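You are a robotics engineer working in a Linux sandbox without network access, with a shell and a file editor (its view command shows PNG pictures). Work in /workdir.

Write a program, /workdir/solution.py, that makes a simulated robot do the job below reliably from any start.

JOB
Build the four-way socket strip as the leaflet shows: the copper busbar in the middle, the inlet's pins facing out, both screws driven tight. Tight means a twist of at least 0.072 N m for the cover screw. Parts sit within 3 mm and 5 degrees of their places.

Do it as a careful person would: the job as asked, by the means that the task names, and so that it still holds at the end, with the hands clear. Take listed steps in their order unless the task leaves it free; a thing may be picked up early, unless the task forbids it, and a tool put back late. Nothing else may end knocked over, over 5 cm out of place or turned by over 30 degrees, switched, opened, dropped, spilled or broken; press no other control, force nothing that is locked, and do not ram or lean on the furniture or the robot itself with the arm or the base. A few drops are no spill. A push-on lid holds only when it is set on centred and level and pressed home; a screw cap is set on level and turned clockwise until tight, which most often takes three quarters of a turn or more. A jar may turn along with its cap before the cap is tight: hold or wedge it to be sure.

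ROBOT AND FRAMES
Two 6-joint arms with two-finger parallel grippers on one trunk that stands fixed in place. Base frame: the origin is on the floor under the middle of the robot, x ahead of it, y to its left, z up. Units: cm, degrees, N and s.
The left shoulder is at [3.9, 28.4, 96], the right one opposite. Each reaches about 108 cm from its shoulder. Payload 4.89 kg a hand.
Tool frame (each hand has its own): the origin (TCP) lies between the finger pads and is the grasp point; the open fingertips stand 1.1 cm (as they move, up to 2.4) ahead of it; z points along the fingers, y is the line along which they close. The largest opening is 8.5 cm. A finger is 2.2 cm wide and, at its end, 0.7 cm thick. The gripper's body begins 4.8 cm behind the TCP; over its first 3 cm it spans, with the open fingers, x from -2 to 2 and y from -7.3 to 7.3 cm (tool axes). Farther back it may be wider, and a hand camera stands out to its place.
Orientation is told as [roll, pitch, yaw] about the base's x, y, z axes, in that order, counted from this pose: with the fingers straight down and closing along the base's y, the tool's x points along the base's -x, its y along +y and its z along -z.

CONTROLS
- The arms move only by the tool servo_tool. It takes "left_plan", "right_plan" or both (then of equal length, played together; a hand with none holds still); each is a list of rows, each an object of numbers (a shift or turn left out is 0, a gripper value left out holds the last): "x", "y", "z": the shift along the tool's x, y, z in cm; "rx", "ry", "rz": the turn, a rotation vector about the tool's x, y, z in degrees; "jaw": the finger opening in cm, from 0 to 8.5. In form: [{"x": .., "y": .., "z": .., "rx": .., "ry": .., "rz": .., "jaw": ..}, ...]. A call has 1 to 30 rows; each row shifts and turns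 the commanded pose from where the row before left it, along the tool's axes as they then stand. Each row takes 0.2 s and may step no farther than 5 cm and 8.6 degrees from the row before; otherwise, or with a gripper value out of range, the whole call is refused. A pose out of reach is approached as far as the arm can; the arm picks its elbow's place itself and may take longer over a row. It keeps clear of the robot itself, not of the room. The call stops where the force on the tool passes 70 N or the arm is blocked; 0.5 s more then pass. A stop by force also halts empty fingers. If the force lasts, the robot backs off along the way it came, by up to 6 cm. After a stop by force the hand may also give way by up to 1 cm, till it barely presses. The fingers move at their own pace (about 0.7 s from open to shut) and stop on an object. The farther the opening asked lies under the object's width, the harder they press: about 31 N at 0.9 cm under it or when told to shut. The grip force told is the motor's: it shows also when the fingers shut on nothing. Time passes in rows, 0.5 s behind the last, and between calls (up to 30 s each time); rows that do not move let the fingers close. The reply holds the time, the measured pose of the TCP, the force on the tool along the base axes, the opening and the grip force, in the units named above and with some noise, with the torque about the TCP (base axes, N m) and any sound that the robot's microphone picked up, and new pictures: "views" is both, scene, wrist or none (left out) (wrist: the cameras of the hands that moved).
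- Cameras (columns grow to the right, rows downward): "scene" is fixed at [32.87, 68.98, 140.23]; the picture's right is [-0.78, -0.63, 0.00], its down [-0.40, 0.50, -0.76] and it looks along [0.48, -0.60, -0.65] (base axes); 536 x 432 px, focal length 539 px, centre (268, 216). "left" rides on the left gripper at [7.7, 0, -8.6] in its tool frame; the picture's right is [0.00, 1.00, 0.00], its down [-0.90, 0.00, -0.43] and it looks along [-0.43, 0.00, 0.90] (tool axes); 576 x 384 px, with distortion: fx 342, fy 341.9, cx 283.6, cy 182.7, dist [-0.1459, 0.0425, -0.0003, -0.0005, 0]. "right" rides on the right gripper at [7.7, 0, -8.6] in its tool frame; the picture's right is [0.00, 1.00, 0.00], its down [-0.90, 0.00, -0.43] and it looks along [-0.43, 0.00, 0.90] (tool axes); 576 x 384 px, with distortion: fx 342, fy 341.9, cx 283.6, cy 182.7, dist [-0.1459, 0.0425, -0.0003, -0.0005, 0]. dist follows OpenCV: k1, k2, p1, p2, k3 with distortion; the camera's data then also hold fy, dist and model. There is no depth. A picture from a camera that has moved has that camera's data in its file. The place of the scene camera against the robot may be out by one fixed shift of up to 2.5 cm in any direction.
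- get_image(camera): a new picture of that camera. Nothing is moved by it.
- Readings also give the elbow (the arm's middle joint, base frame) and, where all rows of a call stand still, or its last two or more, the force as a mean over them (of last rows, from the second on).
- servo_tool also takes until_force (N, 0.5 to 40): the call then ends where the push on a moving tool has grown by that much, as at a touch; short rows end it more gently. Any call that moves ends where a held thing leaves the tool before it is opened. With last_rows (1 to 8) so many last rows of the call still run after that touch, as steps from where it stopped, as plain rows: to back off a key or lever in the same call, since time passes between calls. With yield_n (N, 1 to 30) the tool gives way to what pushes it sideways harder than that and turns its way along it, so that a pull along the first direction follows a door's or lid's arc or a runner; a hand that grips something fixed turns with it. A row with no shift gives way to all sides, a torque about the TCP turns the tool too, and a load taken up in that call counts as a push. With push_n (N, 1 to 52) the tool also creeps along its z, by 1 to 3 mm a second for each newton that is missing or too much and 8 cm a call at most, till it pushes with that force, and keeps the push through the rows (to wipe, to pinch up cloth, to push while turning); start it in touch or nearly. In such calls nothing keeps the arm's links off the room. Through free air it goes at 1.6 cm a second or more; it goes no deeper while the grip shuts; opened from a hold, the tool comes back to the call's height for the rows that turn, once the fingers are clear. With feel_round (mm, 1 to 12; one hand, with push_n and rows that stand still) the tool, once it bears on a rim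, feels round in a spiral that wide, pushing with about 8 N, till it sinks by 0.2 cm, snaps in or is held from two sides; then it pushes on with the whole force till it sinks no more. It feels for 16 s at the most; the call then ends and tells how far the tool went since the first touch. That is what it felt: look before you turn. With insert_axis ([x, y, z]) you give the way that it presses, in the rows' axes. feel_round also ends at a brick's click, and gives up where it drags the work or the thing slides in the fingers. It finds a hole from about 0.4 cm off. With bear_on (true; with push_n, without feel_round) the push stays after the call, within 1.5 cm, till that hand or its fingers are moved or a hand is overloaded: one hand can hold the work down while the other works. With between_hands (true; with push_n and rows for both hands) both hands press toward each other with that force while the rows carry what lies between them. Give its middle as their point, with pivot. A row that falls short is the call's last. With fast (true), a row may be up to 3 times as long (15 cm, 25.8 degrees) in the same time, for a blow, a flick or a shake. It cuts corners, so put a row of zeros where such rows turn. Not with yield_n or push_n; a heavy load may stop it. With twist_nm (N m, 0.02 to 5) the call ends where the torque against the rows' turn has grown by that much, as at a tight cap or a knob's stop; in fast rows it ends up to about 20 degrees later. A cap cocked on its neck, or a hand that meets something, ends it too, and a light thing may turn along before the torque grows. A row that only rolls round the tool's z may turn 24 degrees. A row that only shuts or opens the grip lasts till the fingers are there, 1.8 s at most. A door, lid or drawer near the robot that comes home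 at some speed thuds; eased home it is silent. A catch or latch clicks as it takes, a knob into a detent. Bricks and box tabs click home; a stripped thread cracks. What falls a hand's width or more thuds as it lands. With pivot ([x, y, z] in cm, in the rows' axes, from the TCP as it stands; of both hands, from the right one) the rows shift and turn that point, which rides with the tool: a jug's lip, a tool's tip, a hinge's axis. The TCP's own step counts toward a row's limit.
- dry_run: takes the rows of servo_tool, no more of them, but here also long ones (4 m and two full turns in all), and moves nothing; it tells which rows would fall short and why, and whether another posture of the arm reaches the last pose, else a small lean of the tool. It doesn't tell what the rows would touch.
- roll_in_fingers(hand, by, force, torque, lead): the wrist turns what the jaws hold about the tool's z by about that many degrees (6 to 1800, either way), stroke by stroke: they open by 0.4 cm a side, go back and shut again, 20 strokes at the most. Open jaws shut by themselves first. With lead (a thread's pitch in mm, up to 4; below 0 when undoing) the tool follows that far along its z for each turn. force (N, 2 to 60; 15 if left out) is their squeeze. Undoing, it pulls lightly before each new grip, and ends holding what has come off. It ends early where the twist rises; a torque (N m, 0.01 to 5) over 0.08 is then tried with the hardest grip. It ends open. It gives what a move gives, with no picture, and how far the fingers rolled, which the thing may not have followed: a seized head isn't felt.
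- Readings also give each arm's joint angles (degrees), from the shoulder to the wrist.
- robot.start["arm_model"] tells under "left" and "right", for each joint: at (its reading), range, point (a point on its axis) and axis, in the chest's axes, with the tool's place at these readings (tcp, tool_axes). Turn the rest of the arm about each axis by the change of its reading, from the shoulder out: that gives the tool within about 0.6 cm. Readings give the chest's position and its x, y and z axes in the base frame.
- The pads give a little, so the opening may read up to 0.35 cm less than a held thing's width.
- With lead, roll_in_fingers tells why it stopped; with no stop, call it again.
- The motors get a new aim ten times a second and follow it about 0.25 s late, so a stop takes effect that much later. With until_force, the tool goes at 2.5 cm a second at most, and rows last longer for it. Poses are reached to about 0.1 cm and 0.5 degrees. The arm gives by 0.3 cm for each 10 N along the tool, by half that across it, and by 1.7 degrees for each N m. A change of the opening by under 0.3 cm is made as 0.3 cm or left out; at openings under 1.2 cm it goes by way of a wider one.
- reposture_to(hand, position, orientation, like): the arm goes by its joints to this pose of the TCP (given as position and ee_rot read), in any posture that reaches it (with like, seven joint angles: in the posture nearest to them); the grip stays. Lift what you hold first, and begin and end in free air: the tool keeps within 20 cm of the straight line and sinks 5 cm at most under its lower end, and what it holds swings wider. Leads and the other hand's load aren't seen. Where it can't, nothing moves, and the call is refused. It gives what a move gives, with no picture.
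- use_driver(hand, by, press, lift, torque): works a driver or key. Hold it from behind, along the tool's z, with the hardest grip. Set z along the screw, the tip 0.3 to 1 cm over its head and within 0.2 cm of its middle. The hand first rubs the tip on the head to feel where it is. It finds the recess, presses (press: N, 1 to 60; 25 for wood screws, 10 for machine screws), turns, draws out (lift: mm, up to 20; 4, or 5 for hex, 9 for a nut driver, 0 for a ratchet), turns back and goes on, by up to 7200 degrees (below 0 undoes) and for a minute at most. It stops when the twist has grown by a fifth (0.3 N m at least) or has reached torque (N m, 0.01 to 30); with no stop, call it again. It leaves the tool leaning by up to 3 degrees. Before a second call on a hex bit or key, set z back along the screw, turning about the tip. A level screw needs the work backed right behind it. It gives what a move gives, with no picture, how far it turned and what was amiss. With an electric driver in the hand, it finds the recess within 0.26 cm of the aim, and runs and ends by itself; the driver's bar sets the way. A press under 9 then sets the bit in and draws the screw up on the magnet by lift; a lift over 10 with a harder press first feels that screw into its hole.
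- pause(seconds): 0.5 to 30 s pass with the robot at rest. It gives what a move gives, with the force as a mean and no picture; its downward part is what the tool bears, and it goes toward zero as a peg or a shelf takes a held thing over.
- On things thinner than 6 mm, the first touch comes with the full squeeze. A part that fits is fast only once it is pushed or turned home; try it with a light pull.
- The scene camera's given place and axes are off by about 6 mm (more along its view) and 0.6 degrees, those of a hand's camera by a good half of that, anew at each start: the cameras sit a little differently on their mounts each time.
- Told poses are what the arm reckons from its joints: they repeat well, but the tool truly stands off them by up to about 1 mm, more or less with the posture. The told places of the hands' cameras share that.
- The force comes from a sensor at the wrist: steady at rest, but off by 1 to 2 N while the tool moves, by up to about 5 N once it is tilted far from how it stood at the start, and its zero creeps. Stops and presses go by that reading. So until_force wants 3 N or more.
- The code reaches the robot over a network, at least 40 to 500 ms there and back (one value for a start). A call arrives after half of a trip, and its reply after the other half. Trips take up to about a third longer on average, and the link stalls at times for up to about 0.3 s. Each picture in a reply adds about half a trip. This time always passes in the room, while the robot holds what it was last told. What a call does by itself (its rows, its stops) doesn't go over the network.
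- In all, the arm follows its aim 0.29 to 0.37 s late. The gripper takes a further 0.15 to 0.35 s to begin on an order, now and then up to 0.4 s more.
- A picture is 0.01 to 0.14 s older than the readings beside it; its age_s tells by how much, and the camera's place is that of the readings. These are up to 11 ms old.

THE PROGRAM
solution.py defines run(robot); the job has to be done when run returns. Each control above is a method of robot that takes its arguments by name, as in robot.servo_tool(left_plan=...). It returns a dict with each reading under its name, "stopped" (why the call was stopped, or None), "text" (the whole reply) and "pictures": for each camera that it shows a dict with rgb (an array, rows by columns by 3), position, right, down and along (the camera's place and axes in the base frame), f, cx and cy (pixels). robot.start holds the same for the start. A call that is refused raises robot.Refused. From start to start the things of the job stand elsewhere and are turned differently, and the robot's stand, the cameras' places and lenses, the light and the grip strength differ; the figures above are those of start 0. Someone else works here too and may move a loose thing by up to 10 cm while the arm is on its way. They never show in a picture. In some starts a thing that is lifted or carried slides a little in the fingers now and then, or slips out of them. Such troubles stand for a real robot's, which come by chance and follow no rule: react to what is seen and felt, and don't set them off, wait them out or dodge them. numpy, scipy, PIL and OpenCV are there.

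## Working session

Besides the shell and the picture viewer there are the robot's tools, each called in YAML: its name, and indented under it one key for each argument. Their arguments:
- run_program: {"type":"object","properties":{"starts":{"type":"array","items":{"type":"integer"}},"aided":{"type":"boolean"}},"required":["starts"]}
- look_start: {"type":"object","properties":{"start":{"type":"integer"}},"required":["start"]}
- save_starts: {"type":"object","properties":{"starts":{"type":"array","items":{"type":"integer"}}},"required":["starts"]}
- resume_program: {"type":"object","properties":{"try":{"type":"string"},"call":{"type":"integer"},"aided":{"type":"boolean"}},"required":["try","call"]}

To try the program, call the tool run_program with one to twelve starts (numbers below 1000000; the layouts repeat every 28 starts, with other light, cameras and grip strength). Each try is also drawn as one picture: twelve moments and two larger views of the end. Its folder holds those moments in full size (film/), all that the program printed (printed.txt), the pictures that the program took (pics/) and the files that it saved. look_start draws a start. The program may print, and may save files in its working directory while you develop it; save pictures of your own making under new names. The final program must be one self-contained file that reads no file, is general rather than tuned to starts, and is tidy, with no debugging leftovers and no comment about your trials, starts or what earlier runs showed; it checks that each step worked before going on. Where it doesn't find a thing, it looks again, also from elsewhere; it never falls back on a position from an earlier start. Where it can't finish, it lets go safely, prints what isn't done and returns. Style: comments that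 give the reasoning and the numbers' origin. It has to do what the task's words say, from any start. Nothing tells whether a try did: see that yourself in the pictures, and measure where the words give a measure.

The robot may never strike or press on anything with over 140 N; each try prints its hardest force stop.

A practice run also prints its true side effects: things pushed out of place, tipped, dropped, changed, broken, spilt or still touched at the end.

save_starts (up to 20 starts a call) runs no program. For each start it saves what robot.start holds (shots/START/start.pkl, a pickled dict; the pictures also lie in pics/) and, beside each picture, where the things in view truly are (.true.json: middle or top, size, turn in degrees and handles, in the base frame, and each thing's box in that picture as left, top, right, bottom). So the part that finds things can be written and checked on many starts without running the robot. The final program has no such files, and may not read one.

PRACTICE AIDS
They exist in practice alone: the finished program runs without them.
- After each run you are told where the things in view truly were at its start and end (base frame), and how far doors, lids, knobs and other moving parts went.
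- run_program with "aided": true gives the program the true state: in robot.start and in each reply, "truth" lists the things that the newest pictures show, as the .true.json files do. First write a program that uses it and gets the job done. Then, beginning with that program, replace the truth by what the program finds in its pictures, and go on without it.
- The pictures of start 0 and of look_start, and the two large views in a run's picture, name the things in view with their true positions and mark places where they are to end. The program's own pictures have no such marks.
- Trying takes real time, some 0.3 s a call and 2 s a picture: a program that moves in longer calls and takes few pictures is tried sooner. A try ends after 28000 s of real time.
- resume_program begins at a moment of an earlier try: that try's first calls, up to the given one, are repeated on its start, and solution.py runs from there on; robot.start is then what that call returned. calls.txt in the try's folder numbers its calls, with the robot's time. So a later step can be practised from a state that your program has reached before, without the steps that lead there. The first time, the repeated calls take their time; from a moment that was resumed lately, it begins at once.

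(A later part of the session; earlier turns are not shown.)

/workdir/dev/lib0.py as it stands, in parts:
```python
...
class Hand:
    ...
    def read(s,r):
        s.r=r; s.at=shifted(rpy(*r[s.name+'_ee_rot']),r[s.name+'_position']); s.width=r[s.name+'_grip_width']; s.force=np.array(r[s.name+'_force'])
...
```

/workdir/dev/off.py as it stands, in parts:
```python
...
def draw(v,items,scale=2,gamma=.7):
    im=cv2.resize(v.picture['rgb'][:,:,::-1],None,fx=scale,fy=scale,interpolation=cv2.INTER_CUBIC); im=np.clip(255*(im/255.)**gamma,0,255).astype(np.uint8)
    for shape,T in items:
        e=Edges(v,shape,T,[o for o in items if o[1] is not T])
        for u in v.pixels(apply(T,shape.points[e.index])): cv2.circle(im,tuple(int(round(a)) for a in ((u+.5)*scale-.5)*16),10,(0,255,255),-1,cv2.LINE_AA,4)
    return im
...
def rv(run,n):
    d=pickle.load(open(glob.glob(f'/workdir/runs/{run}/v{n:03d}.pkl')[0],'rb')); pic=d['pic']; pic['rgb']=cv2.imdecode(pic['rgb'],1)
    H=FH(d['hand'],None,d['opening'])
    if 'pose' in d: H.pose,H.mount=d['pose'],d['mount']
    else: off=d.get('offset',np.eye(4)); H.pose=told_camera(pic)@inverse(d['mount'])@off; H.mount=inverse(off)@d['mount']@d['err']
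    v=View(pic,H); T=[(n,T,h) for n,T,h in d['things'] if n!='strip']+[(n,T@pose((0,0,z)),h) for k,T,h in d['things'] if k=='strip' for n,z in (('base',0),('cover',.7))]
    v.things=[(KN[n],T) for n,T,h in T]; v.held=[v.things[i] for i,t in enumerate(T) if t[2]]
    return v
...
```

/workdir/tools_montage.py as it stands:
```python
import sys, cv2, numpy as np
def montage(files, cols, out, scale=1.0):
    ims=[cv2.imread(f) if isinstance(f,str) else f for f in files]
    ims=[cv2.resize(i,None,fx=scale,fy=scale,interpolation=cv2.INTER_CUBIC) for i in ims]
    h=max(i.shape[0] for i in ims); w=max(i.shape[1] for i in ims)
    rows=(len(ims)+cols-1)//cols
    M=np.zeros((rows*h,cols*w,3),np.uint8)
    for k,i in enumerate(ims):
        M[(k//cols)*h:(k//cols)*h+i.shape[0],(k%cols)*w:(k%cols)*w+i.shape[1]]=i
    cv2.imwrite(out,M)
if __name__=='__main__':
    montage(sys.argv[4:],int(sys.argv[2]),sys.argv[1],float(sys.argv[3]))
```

run_program:
  starts: [54,81,84,85,86,87,89,91,93,99,100,111]

```text
start 54: the program ran to its end; ended at 2526 s after 807 calls; force stops 0; side effects: none; picture: runs/058_start54/film.png
truly, at the start (base frame, cm): strip base middle [82.6, -6.9, 75.7], turned 87.0 degrees; brass busbar middle [63.3, 28.8, 74.8], turned 87.0 degrees; copper busbar middle [76.4, 22.3, 75.2], turned -87.0 degrees; brass busbar middle [89.0, 17.1, 74.8], turned 173.0 degrees; socket insert middle [89.2, 39.0, 75.1], turned -40.0 degrees; safety shutter middle [70.5, -21.3, 74.5], turned -67.0 degrees; socket insert middle [72.1, -8.0, 75.1], turned 22.0 degrees; safety shutter middle [78.8, -30.4, 74.5], turned -115.0 degrees; socket insert middle [68.7, 40.6, 75.1], turned -137.0 degrees; safety shutter middle [107.0, -30.9, 74.5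], turned -67.0 degrees; socket insert middle [93.1, 26.8, 75.1], turned -2.0 degrees; safety shutter middle [65.6, -36.2, 74.5], turned -66.0 degrees; power inlet middle [72.9, -41.1, 75.2], turned -114.0 degrees; overload cutout middle [74.3, -54.0, 75.8], turned 178.0 degrees; surge block middle [66.2, 0.2, 75.1], turned 37.0 degrees; rocker unit middle [74.3, -15.0, 75.9], turned 92.0 degrees
truly, at the end (base frame, cm): strip base middle [75.9, -9.8, 75.7], turned 87.0 degrees; brass busbar middle [77.6, -5.1, 75.2], turned 87.0 degrees; copper busbar middle [76.2, -5.0, 75.2], turned -93.0 degrees; brass busbar middle [74.8, -4.9, 75.2], turned 87.0 degrees; socket insert middle [75.9, -11.6, 75.5], turned -93.0 degrees; safety shutter middle [76.4, -2.8, 76.9], turned -93.0 degrees; socket insert middle [76.6, 1.6, 75.5], turned 86.0 degrees; safety shutter middle [76.6, 1.5, 76.9], turned -94.0 degrees; socket insert middle [76.4, -2.8, 75.5], turned -93.0 degrees; safety shutter middle [76.1, -7.1, 76.9], turned -93.0 degrees; socket insert middle [76.1, -7.2, 75.5], turned -93.0 degrees; safety shutter middle [75.9, -11.6, 76.9], turned -93.0 degrees; power inlet middle [75.1, -24.7, 75.6], turned 87.0 degrees; surge block middle [74.0, -21.9, 75.5], turned 87.0 degrees; rocker unit middle [75.4, -19.0, 76.3], turned 87.0 degrees; strip cover middle [75.9, -9.8, 76.2], turned 87.0 degrees
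end 2525.5 807 177

start 81: the program ran to its end; ended at 2498 s after 983 calls; force stops 0; side effects: none; picture: runs/058_start81/film.png
truly, at the start (base frame, cm): strip base middle [76.8, -6.2, 75.7], turned -90.0 degrees; brass busbar middle [61.4, 28.2, 74.8], turned -89.0 degrees; copper busbar middle [85.7, 13.7, 74.8], turned -9.0 degrees; brass busbar middle [68.8, 24.0, 75.2], turned -90.0 degrees; socket insert middle [77.9, 35.9, 75.1], turned 83.0 degrees; safety shutter middle [67.9, 1.7, 74.5], turned 168.0 degrees; socket insert middle [66.8, 9.4, 75.1], turned 111.0 degrees; safety shutter middle [69.4, -12.6, 74.5], turned -103.0 degrees; socket insert middle [97.4, 38.3, 75.1], turned 29.0 degrees; safety shutter middle [65.0, -25.7, 74.5], turned -6.0 degrees; socket insert middle [93.1, 19.2, 75.1], turned 179.0 degrees; safety shutter middle [67.7, -34.3, 74.5], turned -115.0 degrees; power inlet middle [71.1, -29.3, 75.2], turned 20.0 degrees; overload cutout middle [58.4, -23.7, 75.8], turned -146.0 degrees; surge block middle [78.6, -27.2, 75.1], turned -175.0 degrees; rocker unit middle [69.3, -18.4, 75.9], turned 124.0 degrees
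truly, at the end (base frame, cm): strip base middle [76.9, -6.6, 75.7], turned -91.0 degrees; safety shutter middle [77.0, -4.8, 76.9], turned -91.0 degrees; power inlet middle [77.2, 8.4, 75.6], turned -91.0 degrees; overload cutout middle [75.8, 5.6, 76.2], turned -91.0 degrees; rocker unit middle [77.0, 2.6, 76.3], turned 89.0 degrees; pilot lens middle [75.2, -0.4, 76.2], turned 49.0 degrees; strip cover middle [76.8, -6.6, 76.2], turned -91.0 degrees; cover screw middle [95.0, -28.4, 74.3], turned 157.0 degrees; cover screw middle [77.0, -0.4, 77.4], turned -113.0 degrees; cross screwdriver middle [78.4, -47.3, 81.9], turned -90.0 degrees
Giving up, since the screw is nowhere to be seen. Not done: setting a screw in, driving a screw, driving a screw, putting the screwdriver back.
end 2498.3 983 340

start 84: the program ran to its end; ended at 2274 s after 701 calls; force stops 0; side effects: none; picture: runs/058_start84/film.png
truly, at the start (base frame, cm): strip base middle [76.9, 6.6, 75.7], turned -95.0 degrees; brass busbar middle [64.5, 37.6, 75.2], turned -92.0 degrees; copper busbar middle [85.8, 28.8, 74.8], turned 176.0 degrees; brass busbar middle [68.1, 37.6, 75.2], turned -92.0 degrees; socket insert middle [80.8, 46.0, 75.1], turned 136.0 degrees; safety shutter middle [67.9, -41.9, 74.5], turned -32.0 degrees; socket insert middle [84.9, 36.0, 75.1], turned 180.0 degrees; safety shutter middle [62.6, 7.9, 74.5], turned -84.0 degrees; socket insert middle [68.8, 16.4, 75.1], turned 10.0 degrees; safety shutter middle [105.0, -25.4, 74.5], turned -93.0 degrees; socket insert middle [94.5, 35.2, 75.1], turned -29.0 degrees; safety shutter middle [76.5, -22.0, 74.5], turned -64.0 degrees; power inlet middle [69.5, -35.9, 75.2], turned -32.0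 degrees; overload cutout middle [81.6, -24.0, 75.8], turned 178.0 degrees; surge block middle [62.7, -6.9, 75.1], turned 127.0 degrees; rocker unit middle [61.2, -27.6, 75.9], turned -62.0 degrees
truly, at the end (base frame, cm): strip base middle [66.8, -23.9, 75.7], turned -84.0 degrees; power inlet middle [65.2, -9.0, 75.6], turned -84.0 degrees; overload cutout middle [64.2, -11.9, 76.2], turned -84.0 degrees; rocker unit middle [65.8, -14.8, 76.3], turned -84.0 degrees; pilot lens middle [64.5, -17.9, 76.2], turned 66.0 degrees; strip cover middle [66.8, -23.9, 76.2], turned -84.0 degrees; cover screw middle [68.5, -38.5, 76.9], turned 28.0 degrees; cover screw middle [66.1, -17.7, 76.9], turned 46.0 degrees; bar holder middle [68.1, 37.6, 74.5], turned -92.0 degrees; cross screwdriver middle [79.0, -39.1, 81.9], turned 112.0 degrees
end 2274.1 701 177

start 85: the program ran to its end; ended at 2331 s after 719 calls; force stops 0; side effects: none; picture: runs/058_start85/film.png
truly, at the start (base frame, cm): strip base middle [75.6, -3.4, 75.7], turned -91.0 degrees; brass busbar middle [63.5, 27.5, 75.2], turned -86.0 degrees; copper busbar middle [96.5, 5.3, 74.8], turned 103.0 degrees; brass busbar middle [85.4, 25.5, 74.8], turned 139.0 degrees; socket insert middle [77.3, 41.8, 75.1], turned 110.0 degrees; safety shutter middle [62.5, -32.0, 74.5], turned -98.0 degrees; socket insert middle [62.7, -4.2, 75.1], turned -179.0 degrees; safety shutter middle [76.2, -36.2, 74.5], turned -176.0 degrees; socket insert middle [67.3, 12.8, 75.1], turned 14.0 degrees; safety shutter middle [72.7, -28.3, 74.5], turned -174.0 degrees; socket insert middle [87.5, 13.7, 75.1], turned 11.0 degrees; safety shutter middle [65.9, -37.0, 74.5], turned -64.0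 degrees; power inlet middle [64.7, -17.9, 75.2], turned 13.0 degrees; overload cutout middle [68.0, -11.6, 75.8], turned -141.0 degrees; surge block middle [67.7, -2.4, 75.1], turned 92.0 degrees; rocker unit middle [93.6, -28.1, 75.9], turned 141.0 degrees
truly, at the end (base frame, cm): strip base middle [75.2, -3.5, 75.7], turned -91.0 degrees; brass busbar middle [73.7, -8.3, 75.2], turned -91.0 degrees; copper busbar middle [75.1, -8.3, 75.2], turned 89.0 degrees; brass busbar middle [76.5, -8.4, 75.2], turned 89.0 degrees; socket insert middle [75.2, -1.7, 75.5], turned 89.0 degrees; safety shutter middle [75.1, -14.9, 76.9], turned -90.0 degrees; socket insert middle [75.2, -6.1, 75.5], turned -91.0 degrees; safety shutter middle [75.2, -6.1, 76.9], turned -91.0 degrees; socket insert middle [75.0, -14.9, 75.5], turned -90.0 degrees; safety shutter middle [75.1, -10.5, 76.9], turned -90.0 degrees; socket insert middle [75.1, -10.5, 75.5], turned -90.0 degrees; safety shutter middle [75.2, -1.7, 76.9], turned -90.0 degrees; power inlet middle [75.4, 11.5, 75.6], turned -91.0 degrees; overload cutout middle [74.1, 8.7, 76.2], turned -91.0 degrees; surge block middle [76.7, 8.7, 75.5], turned 89.0 degrees; rocker unit middle [75.3, 5.7, 76.3], turned 89.0 degrees
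end 2331.4 719 178

start 86: the program ran to its end; ended at 2819 s after 936 calls; force stops 0; side effects: none; picture: runs/058_start86/film.png
truly, at the start (base frame, cm): strip base middle [79.6, -9.8, 75.7], turned -89.0 degrees; brass busbar middle [64.2, 24.4, 74.8], turned 78.0 degrees; copper busbar middle [100.5, 10.6, 74.8], turned 93.0 degrees; brass busbar middle [73.8, 24.0, 75.2], turned -90.0 degrees; socket insert middle [85.3, 38.8, 75.1], turned 74.0 degrees; safety shutter middle [69.9, -9.5, 74.5], turned -141.0 degrees; socket insert middle [71.7, 41.0, 75.1], turned -94.0 degrees; safety shutter middle [67.5, -48.4, 74.5], turned 135.0 degrees; socket insert middle [81.8, 10.8, 75.1], turned 124.0 degrees; safety shutter middle [68.0, 3.9, 74.5], turned 72.0 degrees; socket insert middle [97.5, 25.6, 75.1], turned -25.0 degrees; safety shutter middle [82.0, -35.9, 74.5], turned -107.0 degrees; power inlet middle [69.6, -17.7, 75.2], turned -126.0 degrees; overload cutout middle [66.8, -32.3, 75.8], turned -111.0 degrees; surge block middle [65.8, -26.0, 75.1], turned 146.0 degrees; rocker unit middle [79.1, -41.1, 75.9], turned 89.0 degrees
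truly, at the end (base frame, cm): strip base middle [79.2, -10.1, 75.7], turned -91.0 degrees; brass busbar middle [80.6, -14.9, 75.2], turned 90.0 degrees; copper busbar middle [79.2, -14.8, 75.2], turned 90.0 degrees; brass busbar middle [77.8, -14.8, 75.2], turned -91.0 degrees; socket insert middle [79.2, -12.7, 75.5], turned 90.0 degrees; socket insert middle [79.2, -17.1, 75.5], turned -90.0 degrees; socket insert middle [79.2, -21.5, 75.5], turned 89.0 degrees; power inlet middle [79.3, 4.9, 75.6], turned -91.0 degrees; overload cutout middle [78.0, 2.1, 76.2], turned -93.0 degrees; surge block middle [80.7, 2.1, 75.5], turned 89.0 degrees; rocker unit middle [79.5, -0.9, 76.4], turned -90.0 degrees; pilot lens middle [77.6, -3.8, 76.2], turned -57.0 degrees; strip cover middle [79.2, -10.1, 76.3], turned -91.0 degrees; cover screw middle [79.3, -3.9, 77.1], turned -157.0 degrees; cover screw middle [79.1, -24.8, 77.0], turned 34.0 degrees
end 2818.8 936 229

start 87: the program ran to its end; ended at 2922 s after 951 calls; force stops 0; side effects: none; picture: runs/058_start87/film.png
truly, at the start (base frame, cm): strip base middle [76.9, -21.5, 75.7], turned -89.0 degrees; brass busbar middle [74.5, 12.0, 75.2], turned -71.0 degrees; copper busbar middle [81.3, 14.4, 75.2], turned -71.0 degrees; brass busbar middle [77.9, 13.2, 75.2], turned -71.0 degrees; socket insert middle [65.6, 2.1, 75.1], turned 160.0 degrees; safety shutter middle [67.6, -30.3, 74.5], turned 114.0 degrees; socket insert middle [91.7, 9.4, 75.1], turned 4.0 degrees; safety shutter middle [101.1, -36.5, 74.5], turned -52.0 degrees; socket insert middle [65.3, -6.1, 75.1], turned -17.0 degrees; safety shutter middle [66.8, -62.6, 74.5], turned -139.0 degrees; socket insert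 middle [64.2, 23.6, 75.1], turned 38.0 degrees; safety shutter middle [62.1, -36.6, 74.5], turned -54.0 degrees; power inlet middle [60.7, -28.0, 75.2], turned -77.0 degrees; overload cutout middle [81.4, -41.0, 75.8], turned 29.0 degrees; surge block middle [69.6, -40.9, 75.1], turned 37.0 degrees; rocker unit middle [76.1, -46.0, 75.9], turned 10.0 degrees
truly, at the end (base frame, cm): strip base middle [92.7, -37.6, 78.6], turned -101.0 degrees; rocker unit middle [94.5, -28.6, 77.4], turned 79.0 degrees; strip cover middle [92.7, -37.5, 79.1], turned -101.0 degrees
end 2921.9 951 272

start 89: the program ran to its end; ended at 2020 s after 650 calls; force stops 0; side effects: none; picture: runs/058_start89/film.png
truly, at the start (base frame, cm): strip base middle [70.7, -13.5, 75.7], turned -121.0 degrees; brass busbar middle [70.0, 19.7, 75.2], turned -90.0 degrees; copper busbar middle [88.9, 14.0, 74.8], turned 21.0 degrees; brass busbar middle [73.6, 19.7, 75.2], turned -90.0 degrees; socket insert middle [95.2, 36.8, 75.1], turned -140.0 degrees; safety shutter middle [77.6, -33.1, 74.5], turned 161.0 degrees; socket insert middle [84.7, 21.7, 75.1], turned 159.0 degrees; safety shutter middle [63.3, -33.2, 74.5], turned -76.0 degrees; socket insert middle [71.8, 44.6, 75.1], turned 151.0 degrees; safety shutter middle [64.1, -38.5, 74.5], turned 133.0 degrees; socket insert middle [99.6, 23.1, 75.1], turned -70.0 degrees; safety shutter middle [71.3, -32.1, 74.5], turned -91.0 degrees; power inlet middle [62.8, -43.8, 75.2], turned -3.0 degrees; overload cutout middle [72.8, -40.5, 75.8], turned -101.0 degrees; surge block middle [93.5, -13.5, 75.1], turned 68.0 degrees; rocker unit middle [75.5, -45.3, 75.9], turned 3.0 degrees
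truly, at the end (base frame, cm): strip base middle [70.7, -13.4, 75.7], turned -122.0 degrees; brass busbar middle [66.9, -16.8, 75.2], turned -122.0 degrees; copper busbar middle [68.1, -17.5, 75.2], turned 58.0 degrees; brass busbar middle [69.3, -18.2, 75.2], turned -122.0 degrees; socket insert middle [67.0, -19.4, 75.5], turned -122.0 degrees; safety shutter middle [69.3, -15.7, 76.9], turned -122.0 degrees; socket insert middle [64.6, -23.1, 75.5], turned 58.0 degrees; safety shutter middle [64.7, -23.1, 76.9], turned -122.0 degrees; socket insert middle [71.7, -11.9, 75.5], turned 58.0 degrees; socket insert middle [69.3, -15.6, 75.5], turned -122.0 degrees; safety shutter middle [71.7, -11.9, 76.9], turned -122.0 degrees; rocker unit middle [75.7, -5.7, 76.3], turned 58.0 degrees; strip cover middle [70.6, -13.4, 76.3], turned -122.0 degrees; cover screw middle [74.0, -8.2, 77.1], turned -168.0 degrees
end 2019.8 650 149

start 91: the program ran to its end; ended at 2043 s after 658 calls; force stops 0; side effects: none; picture: runs/058_start91/film.png
truly, at the start (base frame, cm): strip base middle [77.2, -9.3, 75.7], turned -90.0 degrees; brass busbar middle [60.1, 17.8, 74.8], turned -107.0 degrees; copper busbar middle [64.6, -8.5, 74.8], turned -146.0 degrees; brass busbar middle [72.0, 18.1, 75.2], turned -86.0 degrees; socket insert middle [86.6, 32.9, 75.1], turned -9.0 degrees; safety shutter middle [71.6, -54.6, 74.5], turned -125.0 degrees; socket insert middle [82.4, 19.8, 75.1], turned -114.0 degrees; safety shutter middle [73.5, -46.6, 74.5], turned -99.0 degrees; socket insert middle [65.4, 0.2, 75.1], turned -101.0 degrees; safety shutter middle [71.9, -33.7, 74.5], turned 6.0 degrees; socket insert middle [86.5, 10.2, 75.1], turned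 94.0 degrees; safety shutter middle [82.0, -41.1, 74.5], turned -102.0 degrees; power inlet middle [62.4, -31.6, 75.2], turned 77.0 degrees; overload cutout middle [72.7, -29.7, 75.8], turned 90.0 degrees; surge block middle [62.6, -16.2, 75.1], turned -70.0 degrees; rocker unit middle [95.0, -13.1, 75.9], turned -90.0 degrees
truly, at the end (base frame, cm): strip base middle [77.3, -9.3, 75.7], turned -90.0 degrees; safety shutter middle [77.3, -7.5, 76.9], turned -90.0 degrees; socket insert middle [77.3, -7.4, 75.5], turned 90.0 degrees; power inlet middle [77.3, 5.7, 75.6], turned -90.0 degrees; overload cutout middle [76.0, 2.9, 76.2], turned 91.0 degrees; surge block middle [78.6, 2.9, 75.5], turned -90.0 degrees; rocker unit middle [77.3, -0.1, 76.3], turned -90.0 degrees; pilot lens middle [75.6, -3.0, 76.2], turned -60.0 degrees; strip cover middle [77.3, -9.2, 76.2], turned -90.0 degrees; cover screw middle [77.3, -3.1, 76.9], turned -83.0 degrees
end 2042.7 658 168

start 93: the program ran to its end; ended at 1235 s after 393 calls; force stops 0; side effects: none; picture: runs/058_start93/film.png
truly, at the start (base frame, cm): strip base middle [74.6, -8.1, 75.7], turned -92.0 degrees; brass busbar middle [66.6, 23.5, 75.2], turned -85.0 degrees; copper busbar middle [82.1, 14.6, 74.8], turned 33.0 degrees; brass busbar middle [70.2, 23.8, 75.2], turned -85.0 degrees; socket insert middle [64.6, 4.9, 75.1], turned 34.0 degrees; safety shutter middle [59.1, -19.0, 74.5], turned -175.0 degrees; socket insert middle [90.3, 38.4, 75.1], turned -6.0 degrees; safety shutter middle [99.3, -30.3, 74.5], turned -120.0 degrees; socket insert middle [59.7, 18.0, 75.1], turned 1.0 degrees; safety shutter middle [80.3, -28.9, 74.5], turned 93.0 degrees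; socket insert middle [82.1, 25.7, 75.1], turned -164.0 degrees; safety shutter middle [63.0, -36.8, 74.5], turned -122.0 degrees; power inlet middle [71.6, -29.2, 75.2], turned -159.0 degrees; overload cutout middle [65.8, -46.6, 75.8], turned 161.0 degrees; surge block middle [72.8, -41.9, 75.1], turned 57.0 degrees; rocker unit middle [58.8, -31.0, 75.9], turned -166.0 degrees
truly, at the end (base frame, cm): strip base middle [74.6, -8.1, 75.7], turned -92.0 degrees; brass busbar middle [73.0, -12.8, 75.2], turned -92.0 degrees; copper busbar middle [82.1, 14.6, 74.8], turned 33.0 degrees; brass busbar middle [70.2, 15.6, 75.1], turned -91.0 degrees; socket insert middle [64.6, 4.9, 75.1], turned 34.0 degrees; safety shutter middle [59.1, -19.0, 74.5], turned -175.0 degrees; socket insert middle [90.3, 38.4, 75.1], turned -6.0 degrees; safety shutter middle [99.3, -30.3, 74.5], turned -120.0 degrees; socket insert middle [59.7, 18.0, 75.1], turned 1.0 degrees; safety shutter middle [80.3, -28.9, 74.5], turned 93.0 degrees; socket insert middle [82.1, 25.7, 75.1], turned -164.0 degrees; safety shutter middle [63.0, -36.8, 74.5], turned -122.0 degrees; power inlet middle [71.6, -29.2, 75.2], turned -159.0 degrees; overload cutout middle [65.8, -46.6, 75.8], turned 161.0 degrees; surge block middle [72.8, -41.9, 75.1], turned 57.0 degrees; rocker unit middle [58.8, -31.0, 75.9], turned -166.0 degrees
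Giving up, since the brass busbar is nowhere to be seen. Not done: fitting the brass busbar, fitting the copper busbar, fitting the insert, fitting the insert, fitting the insert, fitting the insert, fitting the shutter, fitting the shutter, fitting the shutter, fitting the shutter, fitting the surge block, fitting the cutout, fitting the pilot lens, fitting the inlet, fitting the rocker, fitting the cover, setting a screw in, setting a screw in, driving a screw, driving a screw, putting the screwdriver back.
end 1234.4 393 171

start 99: the program ran to its end; ended at 2420 s after 926 calls; force stops 0; side effects: none; picture: runs/058_start99/film.png
truly, at the start (base frame, cm): strip base middle [79.5, -7.5, 75.7], turned -88.0 degrees; brass busbar middle [72.9, 25.6, 75.2], turned -99.0 degrees; copper busbar middle [92.5, 34.2, 74.8], turned 66.0 degrees; brass busbar middle [76.4, 25.1, 75.2], turned -99.0 degrees; socket insert middle [62.5, 24.5, 75.1], turned -91.0 degrees; safety shutter middle [65.9, -3.2, 74.5], turned 77.0 degrees; socket insert middle [84.4, 42.5, 75.1], turned 123.0 degrees; safety shutter middle [70.0, -26.4, 74.5], turned 166.0 degrees; socket insert middle [67.9, 10.1, 75.1], turned -175.0 degrees; safety shutter middle [60.6, -4.2, 74.5], turned 72.0 degrees; socket insert middle [67.6, -11.9, 75.1], turned -139.0 degrees; safety shutter middle [78.2, -36.4, 74.5], turned -82.0 degrees; power inlet middle [75.5, -44.9, 75.2], turned -81.0 degrees; overload cutout middle [94.2, -20.7, 75.8], turned 28.0 degrees; surge block middle [70.7, -20.8, 75.1], turned -62.0 degrees; rocker unit middle [66.0, -36.7, 75.9], turned -104.0 degrees
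truly, at the end (base frame, cm): strip base middle [79.6, -7.6, 75.7], turned -88.0 degrees; safety shutter middle [79.6, -5.8, 76.9], turned 92.0 degrees; power inlet middle [79.2, 7.4, 75.6], turned -89.0 degrees; overload cutout middle [78.0, 4.5, 76.2], turned 92.0 degrees; rocker unit middle [79.4, 1.6, 76.3], turned -88.0 degrees; pilot lens middle [77.7, -1.5, 76.2], turned -76.0 degrees; strip cover middle [79.7, -7.7, 76.2], turned -88.0 degrees; cover screw middle [79.5, -1.4, 77.4], turned -44.0 degrees; cover screw middle [101.7, -34.2, 74.3], turned 67.0 degrees
Giving up, since the screw is nowhere to be seen. Not done: setting a screw in, driving a screw, driving a screw, putting the screwdriver back.
end 2419.6 926 298

start 100: the program ran to its end; ended at 2291 s after 676 calls; force stops 0; side effects: none; picture: runs/058_start100/film.png
truly, at the start (base frame, cm): strip base middle [77.8, -6.6, 75.7], turned -85.0 degrees; brass busbar middle [61.3, 30.4, 74.8], turned -88.0 degrees; copper busbar middle [85.7, 12.8, 74.8], turned -9.0 degrees; brass busbar middle [81.1, 25.9, 74.8], turned -107.0 degrees; socket insert middle [104.1, 20.3, 75.1], turned -8.0 degrees; safety shutter middle [73.4, -40.8, 74.5], turned 79.0 degrees; socket insert middle [87.3, 41.4, 75.1], turned 115.0 degrees; safety shutter middle [68.5, -25.0, 74.5], turned 119.0 degrees; socket insert middle [89.6, 25.6, 75.1], turned 163.0 degrees; safety shutter middle [61.7, -26.2, 74.5], turned 51.0 degrees; socket insert middle [68.0, 1.5, 75.1], turned 25.0 degrees; safety shutter middle [68.8, -31.9, 74.5], turned -93.0 degrees; power inlet middle [79.6, -39.9, 75.2], turned -100.0 degrees; overload cutout middle [66.4, -42.4, 75.8], turned -10.0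 degrees; surge block middle [86.6, -45.0, 75.1], turned -48.0 degrees; rocker unit middle [68.3, -9.1, 75.9], turned -165.0 degrees
truly, at the end (base frame, cm): strip base middle [77.6, -6.6, 75.7], turned -85.0 degrees; brass busbar middle [79.4, -11.2, 75.2], turned -85.0 degrees; copper busbar middle [78.0, -11.3, 75.2], turned -85.0 degrees; brass busbar middle [76.7, -11.4, 75.2], turned -85.0 degrees; socket insert middle [78.2, -13.5, 75.5], turned -85.0 degrees; safety shutter middle [77.5, -4.8, 76.9], turned 95.0 degrees; socket insert middle [77.5, -4.8, 75.5], turned 95.0 degrees; safety shutter middle [78.6, -17.9, 76.9], turned 95.0 degrees; socket insert middle [77.8, -9.2, 75.5], turned 95.0 degrees; safety shutter middle [77.8, -9.2, 76.9], turned 94.0 degrees; socket insert middle [78.6, -17.9, 75.5], turned 95.0 degrees; safety shutter middle [78.2, -13.5, 76.9], turned -85.0 degrees; power inlet middle [76.4, 8.4, 75.6], turned -85.0 degrees; overload cutout middle [75.4, 5.5, 76.2], turned 95.0 degrees; rocker unit middle [76.9, 2.6, 76.3], turned -85.0 degrees; pilot lens middle [75.4, -0.5, 76.2], turned 116.0 degrees
end 2291.3 676 171

start 111: the program ran to its end; ended at 2387 s after 757 calls; force stops 0; side effects: none; picture: runs/058_start111/film.png
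truly, at the start (base frame, cm): strip base middle [77.3, -13.1, 75.7], turned 86.0 degrees; brass busbar middle [65.5, 22.3, 74.8], turned -99.0 degrees; copper busbar middle [78.4, 8.6, 74.8], turned -1.0 degrees; brass busbar middle [70.1, 5.9, 74.8], turned -1.0 degrees; socket insert middle [90.2, 20.7, 75.1], turned 136.0 degrees; safety shutter middle [105.6, -30.7, 74.5], turned -72.0 degrees; socket insert middle [69.6, -4.1, 75.1], turned 7.0 degrees; safety shutter middle [105.4, -38.8, 74.5], turned 179.0 degrees; socket insert middle [89.9, 32.0, 75.1], turned 129.0 degrees; safety shutter middle [70.4, -45.6, 74.5], turned -139.0 degrees; socket insert middle [93.3, 11.6, 75.1], turned -15.0 degrees; safety shutter middle [66.9, -32.5, 74.5], turned -73.0 degrees; power inlet middle [86.8, -46.4, 75.2], turned -140.0 degrees; overload cutout middle [69.1, -57.5, 75.8], turned -129.0 degrees; surge block middle [70.6, 1.6, 75.1], turned -173.0 degrees; rocker unit middle [64.8, -26.1, 75.9], turned -116.0 degrees
truly, at the end (base frame, cm): strip base middle [76.9, -13.0, 75.7], turned 84.0 degrees; brass busbar middle [78.7, -8.4, 75.2], turned -96.0 degrees; copper busbar middle [77.4, -8.3, 75.2], turned -96.0 degrees; brass busbar middle [75.9, -8.1, 75.2], turned -96.0 degrees; socket insert middle [76.7, -14.9, 75.5], turned 84.0 degrees; safety shutter middle [77.2, -10.5, 76.9], turned -96.0 degrees; socket insert middle [77.2, -10.5, 75.5], turned 84.0 degrees; safety shutter middle [76.8, -14.8, 76.9], turned -96.0 degrees; power inlet middle [75.4, -28.0, 75.6], turned 84.0 degrees; surge block middle [74.4, -25.1, 75.5], turned -96.0 degrees; rocker unit middle [76.0, -22.2, 76.3], turned -96.0 degrees; pilot lens middle [77.9, -19.4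, 76.2], turned -75.0 degrees; strip cover middle [76.9, -13.0, 76.2], turned 84.0 degrees; cover screw middle [78.4, 1.6, 76.9], turned 92.0 degrees
end 2387.2 757 180
```

```bash
cd /workdir; for s in 54 81 84 85 86 87 89 91 93 99 100 111; do echo "== $s"; grep "SETBACK\|leant\|hardest\|hooked\|thud\|crack" runs/058_start$s/log.txt | cut -c1-130 | uniq -f3 | head -12; done
```

```text
== 54
695s c258 p69 SETBACK stopped in row 3 (right hand): the held thing left the tool; the commanded pose is now the measured one
770s c275 p73 SETBACK stopped in row 8 (left hand): the held thing left the tool; the commanded pose is now the measured one
906s c309 p79 hooked [0.01 -0.04 0.00 | 0.3 0.2 -0.0] [1.2, -0.2, -0.8] 14
1503s c552 p139 SETBACK the cover has shifted in the fingers
== 81
267s c96 p44 SETBACK the screw is nowhere to be seen
1953s c760 p241 SETBACK no hand can take the screw where it lies
2138s c834 p274 SETBACK the screw is nowhere to be seen
== 84
1589s c573 p148 SETBACK the screw is no longer where it was
== 85
1076s c391 p107 SETBACK no hand can take the cutout where it lies
== 86
169s c51 p21 SETBACK stopped in row 17 (left hand): the held thing left the tool; the commanded pose is now the measured one
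422s c143 p52 SETBACK stopped in row 16 (left hand): the held thing left the tool; the commanded pose is now the measured one
620s c213 p72 SETBACK stopped in row 15 (left hand): the held thing left the tool; the commanded pose is now the measured one
1609s c594 p160 SETBACK stopped in row 7 (right hand): the held thing left the tool; the commanded pose is now the measured one
1718s c632 p170    >> heard: thud
1718s c632 p170 SETBACK stopped in row 6 (right hand): the held thing left the tool; the commanded pose is now the measured one
1946s c710 p187 SETBACK the rocker has shifted in the fingers
== 87
262s c80 p35 SETBACK stopped in row 18 (right hand): the held thing left the tool; the commanded pose is now the measured one
491s c160 p71 SETBACK the brass busbar is nowhere to be seen
740s c246 p108 SETBACK stopped in row 7 (right hand): the held thing left the tool; the commanded pose is now the measured one
== 89
== 91
773s c289 p88 SETBACK stopped in row 4 (right hand): the held thing left the tool; the commanded pose is now the measured one
1058s c407 p119 SETBACK the inlet is not in the jaws as it should be
== 93
479s c151 p63 SETBACK stopped in row 8 (right hand): the held thing left the tool; the commanded pose is now the measured one
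732s c232 p99 SETBACK the brass busbar is nowhere to be seen
== 99
410s c142 p52 SETBACK stopped in row 8 (left hand): the held thing left the tool; the commanded pose is now the measured one
1171s c442 p123 SETBACK no hand can take the cutout where it lies
1806s c683 p192 SETBACK no hand can take the screw where it lies
1967s c750 p222 SETBACK the screw is nowhere to be seen
2263s c862 p271 SETBACK the screw is not in the jaws as it should be
2409s c924 p298 SETBACK the screw is nowhere to be seen
== 100
1471s c506 p141 SETBACK the cover does not sit as it should
== 111
172s c50 p21 SETBACK stopped in row 6 (left hand): the held thing left the tool; the commanded pose is now the measured one
808s c286 p78 SETBACK the shutter does not sit as it should
1026s c372 p102 SETBACK the surge block does not sit as it should
1755s c649 p162 SETBACK stopped in row 10 (right hand): the held thing left the tool; the commanded pose is now the measured one
```

```bash
cd /workdir && for s in 81 99; do echo "== $s"; head -4 runs/058_start$s/log.txt | cut -c1-130;  sed -n '/=== step 19/,$p' runs/058_start$s/log.txt | cut -c1-150 | head -24; done; echo == 93; sed -n '/=== step 2$/,$p' runs/058_start93/log.txt | cut -c1-150 | head -30
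```

```text
== 81
90s c30 p14 calibrated right 0.91 [7.66 0.28 -8.07 | -20.4 -20.0 88.6] [76.82 -6.21 74.00 | 0.0 -0.0 -90.6]
121s c43 p20 calibrated left 0.90 [7.54 -0.06 -8.07 | -19.9 -19.9 88.4] [76.80 -6.22 74.00 | -0.0 -0.0 -90.5]
121s c43 p20 missing ['screw']
267s c96 p44 SETBACK the screw is nowhere to be seen
1953s c760 p241 === step 19
1953s c760 p241 plan screw None
1953s c760 p241 SETBACK no hand can take the screw where it lies
1980s c768 p244 looked for screw 0.42 True ['screw']
2079s c810 p263 looked for screw 0.30 True ['screw']
2138s c834 p274 looked for screw 0.30 True ['screw']
2138s c834 p274 SETBACK the screw is nowhere to be seen
2155s c841 p277 looked for screw 0.42 True ['screw']
2294s c901 p304 looked for screw 0.30 True ['screw']
2294s c901 p304 SETBACK the screw is nowhere to be seen
2311s c908 p307 looked for screw 0.42 True ['screw']
2371s c932 p318 looked for screw 0.30 True ['screw']
2429s c956 p329 looked for screw 0.30 True ['screw']
2489s c980 p340 looked for screw 0.30 True ['screw']
2489s c980 p340 SETBACK the screw is nowhere to be seen
== 99
92s c30 p14 calibrated right 0.91 [7.63 0.05 -7.76 | -20.5 -20.4 88.5] [79.54 -7.50 74.00 | 0.0 -0.0 -88.3]
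125s c43 p20 calibrated left 0.91 [7.73 0.62 -8.92 | -20.0 -20.1 88.3] [79.53 -7.53 74.00 | -0.0 -0.0 -88.1]
125s c43 p20 missing ['screw']
256s c84 p39 looked for screw 0.30 ('0.38', '[81.65 -10.08 75.79 | 72.6 77.9 -65.6]') []
1806s c683 p192 === step 19
1806s c683 p192 plan screw None
1806s c683 p192 SETBACK no hand can take the screw where it lies
1824s c690 p195 looked for screw 0.42 True ['screw']
1887s c714 p206 looked for screw 0.30 True ['screw']
1967s c750 p222 SETBACK the screw is nowhere to be seen
1990s c756 p225 looked for screw 0.42 True ['screw']
2052s c780 p236 looked for screw 0.30 True ['screw']
2116s c805 p247 looked for screw 0.30 True ['screw']
2152s c822 p255 SETBACK the screw is nowhere to be seen
2179s c829 p258 looked for screw 0.42 True ['screw']
2238s c852 p269 looked for screw 0.30 ('0.36', '[80.29 5.50 77.45 | -55.2 40.8 87.3]') []
2238s c852 p269 plan screw None
2238s c852 p269 move screw right tool[-2.06, -0.15, 2.86] open 2.9 goal[71.2, 5.3, 76.5] yt[120.0, 8.0] False
2250s c855 p270 confirm screw 0.52 [-0.09 0.17 -0.13 | 10.8 0.9 -5.9] 0.33 0.52
2250s c855 p270 plan screw None
2250s c855 p270 move screw right tool[-2.06, -0.15, 2.86] open 2.9 goal[71.2, 5.3, 76.5] yt[120.0, 8.0] False
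2254s c857 p271 confirm screw 0.51 [0.01 -0.00 0.02 | -2.5 -0.2 1.4] 0.51 0.51
2261s c861 p271 gripped screw 0.00 0.85 [0.01 0.01 0.02 | 0.2 -0.2 -0.0]
2263s c862 p271 SETBACK the screw is not in the jaws as it should be
2290s c871 p274 looked for screw 0.42 True ['screw']
2409s c924 p298 SETBACK the screw is nowhere to be seen
== 93
454s c142 p62 === step 2
454s c142 p62 plan brass busbar right tool[-4.4, 0.0, 3.12] open 2.2 goal[75.7, -17.4, 77.5] yt[88.0, 0.0]
466s c145 p63 confirm brass busbar 0.70 [-0.08 -0.08 -0.00 | 0.0 0.0 -0.4] 0.70 0.70
474s c149 p63 gripped brass busbar 0.15 0.22 [0.00 0.05 0.08 | 0.2 -0.1 0.2]
479s c151 p63    >> stopped in row 8 (right hand): the held thing left the tool; the commanded pose is now the measured one
479s c151 p63 SETBACK stopped in row 8 (right hand): the held thing left the tool; the commanded pose is now the measured one
507s c160 p66 looked for brass busbar 0.42 True ['brass busbar']
582s c184 p77 looked for brass busbar 0.30 True ['brass busbar']
658s c208 p88 looked for brass busbar 0.30 True ['brass busbar']
732s c232 p99 looked for brass busbar 0.30 True ['brass busbar']
732s c232 p99 SETBACK the brass busbar is nowhere to be seen
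753s c239 p102 looked for brass busbar 0.42 True ['brass busbar']
829s c263 p113 looked for brass busbar 0.30 True ['brass busbar']
905s c287 p124 looked for brass busbar 0.30 True ['brass busbar']
978s c311 p135 looked for brass busbar 0.30 True ['brass busbar']
978s c311 p135 SETBACK the brass busbar is nowhere to be seen
999s c318 p138 looked for brass busbar 0.42 True ['brass busbar']
1074s c342 p149 looked for brass busbar 0.30 True ['brass busbar']
1148s c366 p160 looked for brass busbar 0.30 True ['brass busbar']
1222s c390 p171 looked for brass busbar 0.30 True ['brass busbar']
1222s c390 p171 SETBACK the brass busbar is nowhere to be seen
```

View /workdir/runs/058_start87/film.png

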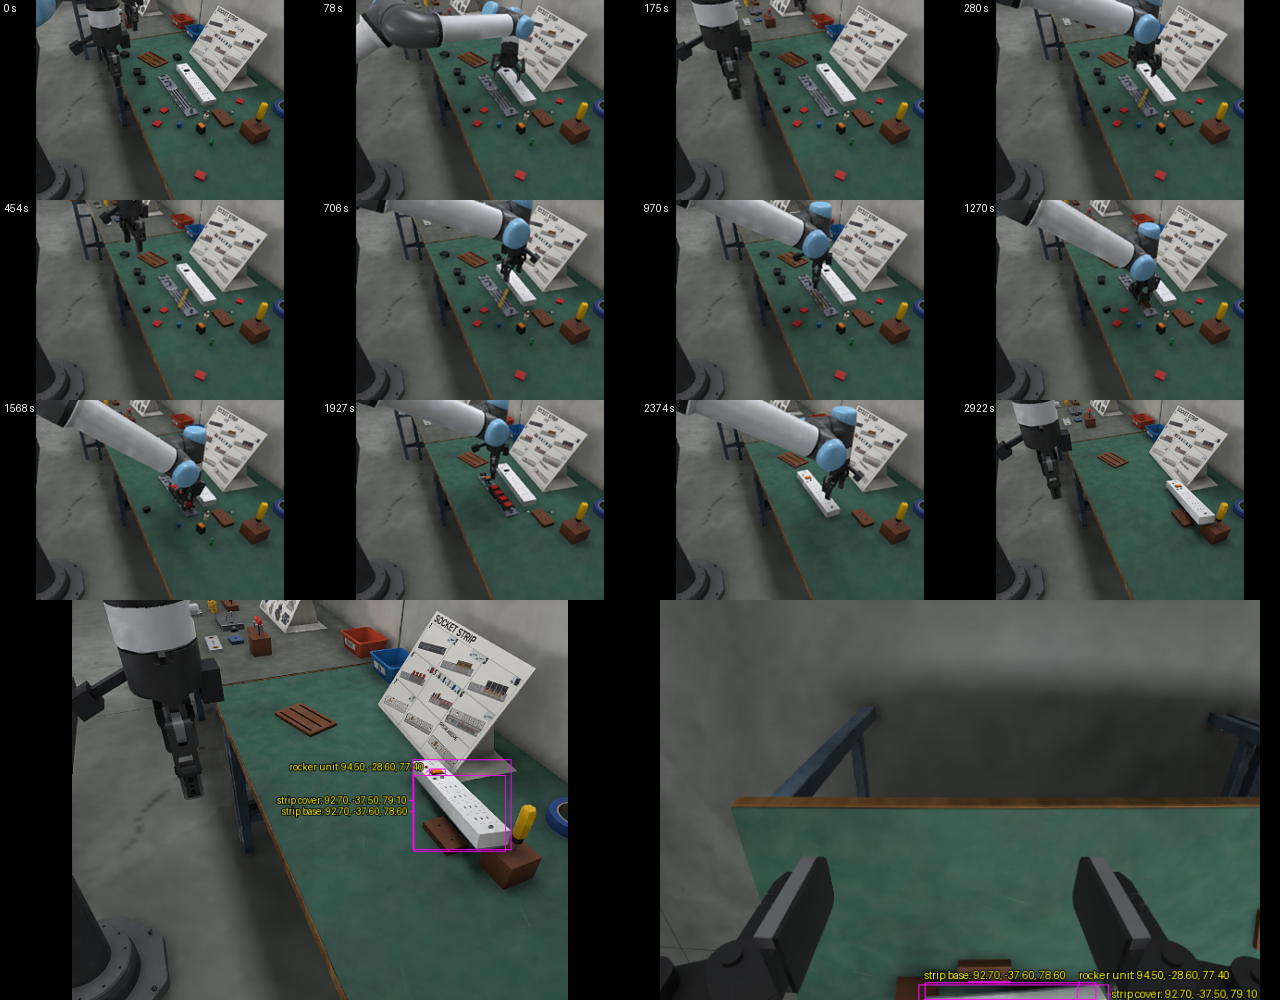

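```bash
cd /workdir && sed -n '/=== step 20/,$p' runs/058_start87/log.txt | cut -c1-220; tail -22 runs/058_start87/calls.txt | tr '\n' ';'
```

```text
2376s c877 p263 === step 20
2376s c877 p263 plan screwdriver right tool[0.0, 0.0, 13.38] open 4.2 goal[93.7, -54.5, 92.8] yt[150.0, 0.0]
2380s c879 p264 confirm screwdriver's block 0.63 [0.08 0.16 0.00 | -0.0 0.0 0.1] 0.63 0.63
2388s c883 p264 gripped screwdriver 2.29 2.22 [0.01 -0.00 -0.01 | -0.0 0.0 -0.2]
2398s c886 p265 held screwdriver 0.71 [0.00 0.00 -0.04 | -0.0 -0.0 -1.4]
2398s c886 p265 confirm base 0.91 [-0.02 0.02 -0.00 | -0.0 0.0 -0.0] 0.91 0.91
2405s c888 p265 head touched 0.56
2477s c895 p265    >> turned: 521.0
2477s c895 p265 drove 521.00 0.98 2.23
2534s c896 p265    >> turned: 633.0
2534s c896 p265 drove 633.00 1.11 2.23
2585s c897 p265    >> turned: 624.0
2585s c897 p265 drove 624.00 1.30 2.23
2600s c898 p265    >> turned: 171.0
2600s c898 p265    >> stopped: the twist has grown
2600s c898 p265 drove 171.00 0.78 2.23
2617s c899 p265    >> turned: 3.0
2617s c899 p265    >> stopped: the twist has grown
2617s c899 p265 drove 3.00 0.77 2.23
2623s c902 p266 held screwdriver 0.66 [0.00 -0.00 0.78 | -0.0 -0.0 1.0]
2623s c902 p266 confirm base 0.92 [-0.01 -0.15 -0.00 | -0.0 0.0 0.6] 0.92 0.92
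2630s c904 p266 head touched 0.10
2656s c911 p266    >> turned: 2.0
2656s c911 p266    >> stopped: the twist has grown
2656s c911 p266 drove 2.00 -0.01 2.23
2658s c912 p266 === step 21
2661s c914 p267 held screwdriver 0.63 [0.00 -0.00 -0.00 | -0.0 -0.0 0.4]
2661s c914 p267 confirm base 0.94 [0.01 0.01 0.00 | 0.0 0.0 -0.1] 0.94 0.94
2668s c916 p267 head touched 0.52
2740s c923 p267    >> turned: 471.0
2740s c923 p267 drove 471.00 0.77 2.23
2790s c924 p267    >> turned: 787.0
2790s c924 p267 drove 787.00 0.73 2.23
2843s c925 p267    >> turned: 910.0
2843s c925 p267 drove 910.00 0.46 2.23
2850s c926 p267    >> turned: 4.0
2850s c926 p267    >> stopped: the twist has grown
2850s c926 p267 drove 4.00 -0.06 2.23
2851s c927 p267 === step 22
2856s c929 p268 held screwdriver 0.59 [0.00 -0.00 -0.04 | -0.0 0.0 0.1]
2856s c929 p268 confirm screwdriver's block 0.59 [-0.08 -0.18 0.00 | 0.0 -0.0 -0.0] 0.59 0.59
2862s c932 p269 held screwdriver 0.59 [0.00 0.00 -0.00 | -0.0 0.0 -0.1]
2862s c932 p269 confirm screwdriver's block 0.56 [-0.02 0.07 0.00 | 0.0 -0.0 -0.1] 0.56 0.56
2873s c937 p269 settled [-0.04 0.01 -0.04 | -0.1 0.1 0.4]
2890s c940 p269 touch gap 0.07 [-0.00 -0.05 -0.07 | -0.3 0.2 -0.1] [0.4, 0.2, -0.2]
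2913s c948 p272 confirm screwdriver's block 0.56 [0.03 0.06 0.00 | -0.0 -0.0 0.4] 0.56 0.56
2913s c948 p272 inspect screwdriver 0.60 [0.09 0.07 -0.13 | 0.5 -0.1 0.0] True 0.60 0.59
930 2858.2 s servo_tool;931 2860.7 s servo_tool;932 2861.7 s servo_tool;933 2864.5 s servo_tool;934 2866.5 s servo_tool;935 2868.5 s servo_tool;936 2870.8 s servo_tool;937 2872.8 s servo_tool;938 2879.6 s servo_tool;939 2886.4 s servo_tool;940 2889.9 s servo_tool;941 2891.3 s servo_tool;942 2894.2 s servo_tool;943 2899.8 s servo_tool;944 2900.8 s servo_tool;945 2905.9 s servo_tool;946 2906.9 s servo_tool;947 2911.9 s servo_tool;948 2913.0 s servo_tool;949 2915.7 s servo_tool;950 2917.0 s servo_tool;951 2921.9 s servo_tool;
```

```bash
cd /workdir && export OMP_NUM_THREADS=1 OPENBLAS_NUM_THREADS=1 && python3 - <<'E'
exec(open('/workdir/dev/off.py').read())
ims=[draw(rv('058_start87',n),[],1,.8) for n in (267,268,269,271)]
cv2.imwrite('/workdir/tmp/a.png',np.vstack([np.hstack(ims[:2]),np.hstack(ims[2:])]))
E
```

```text
(no output)
```

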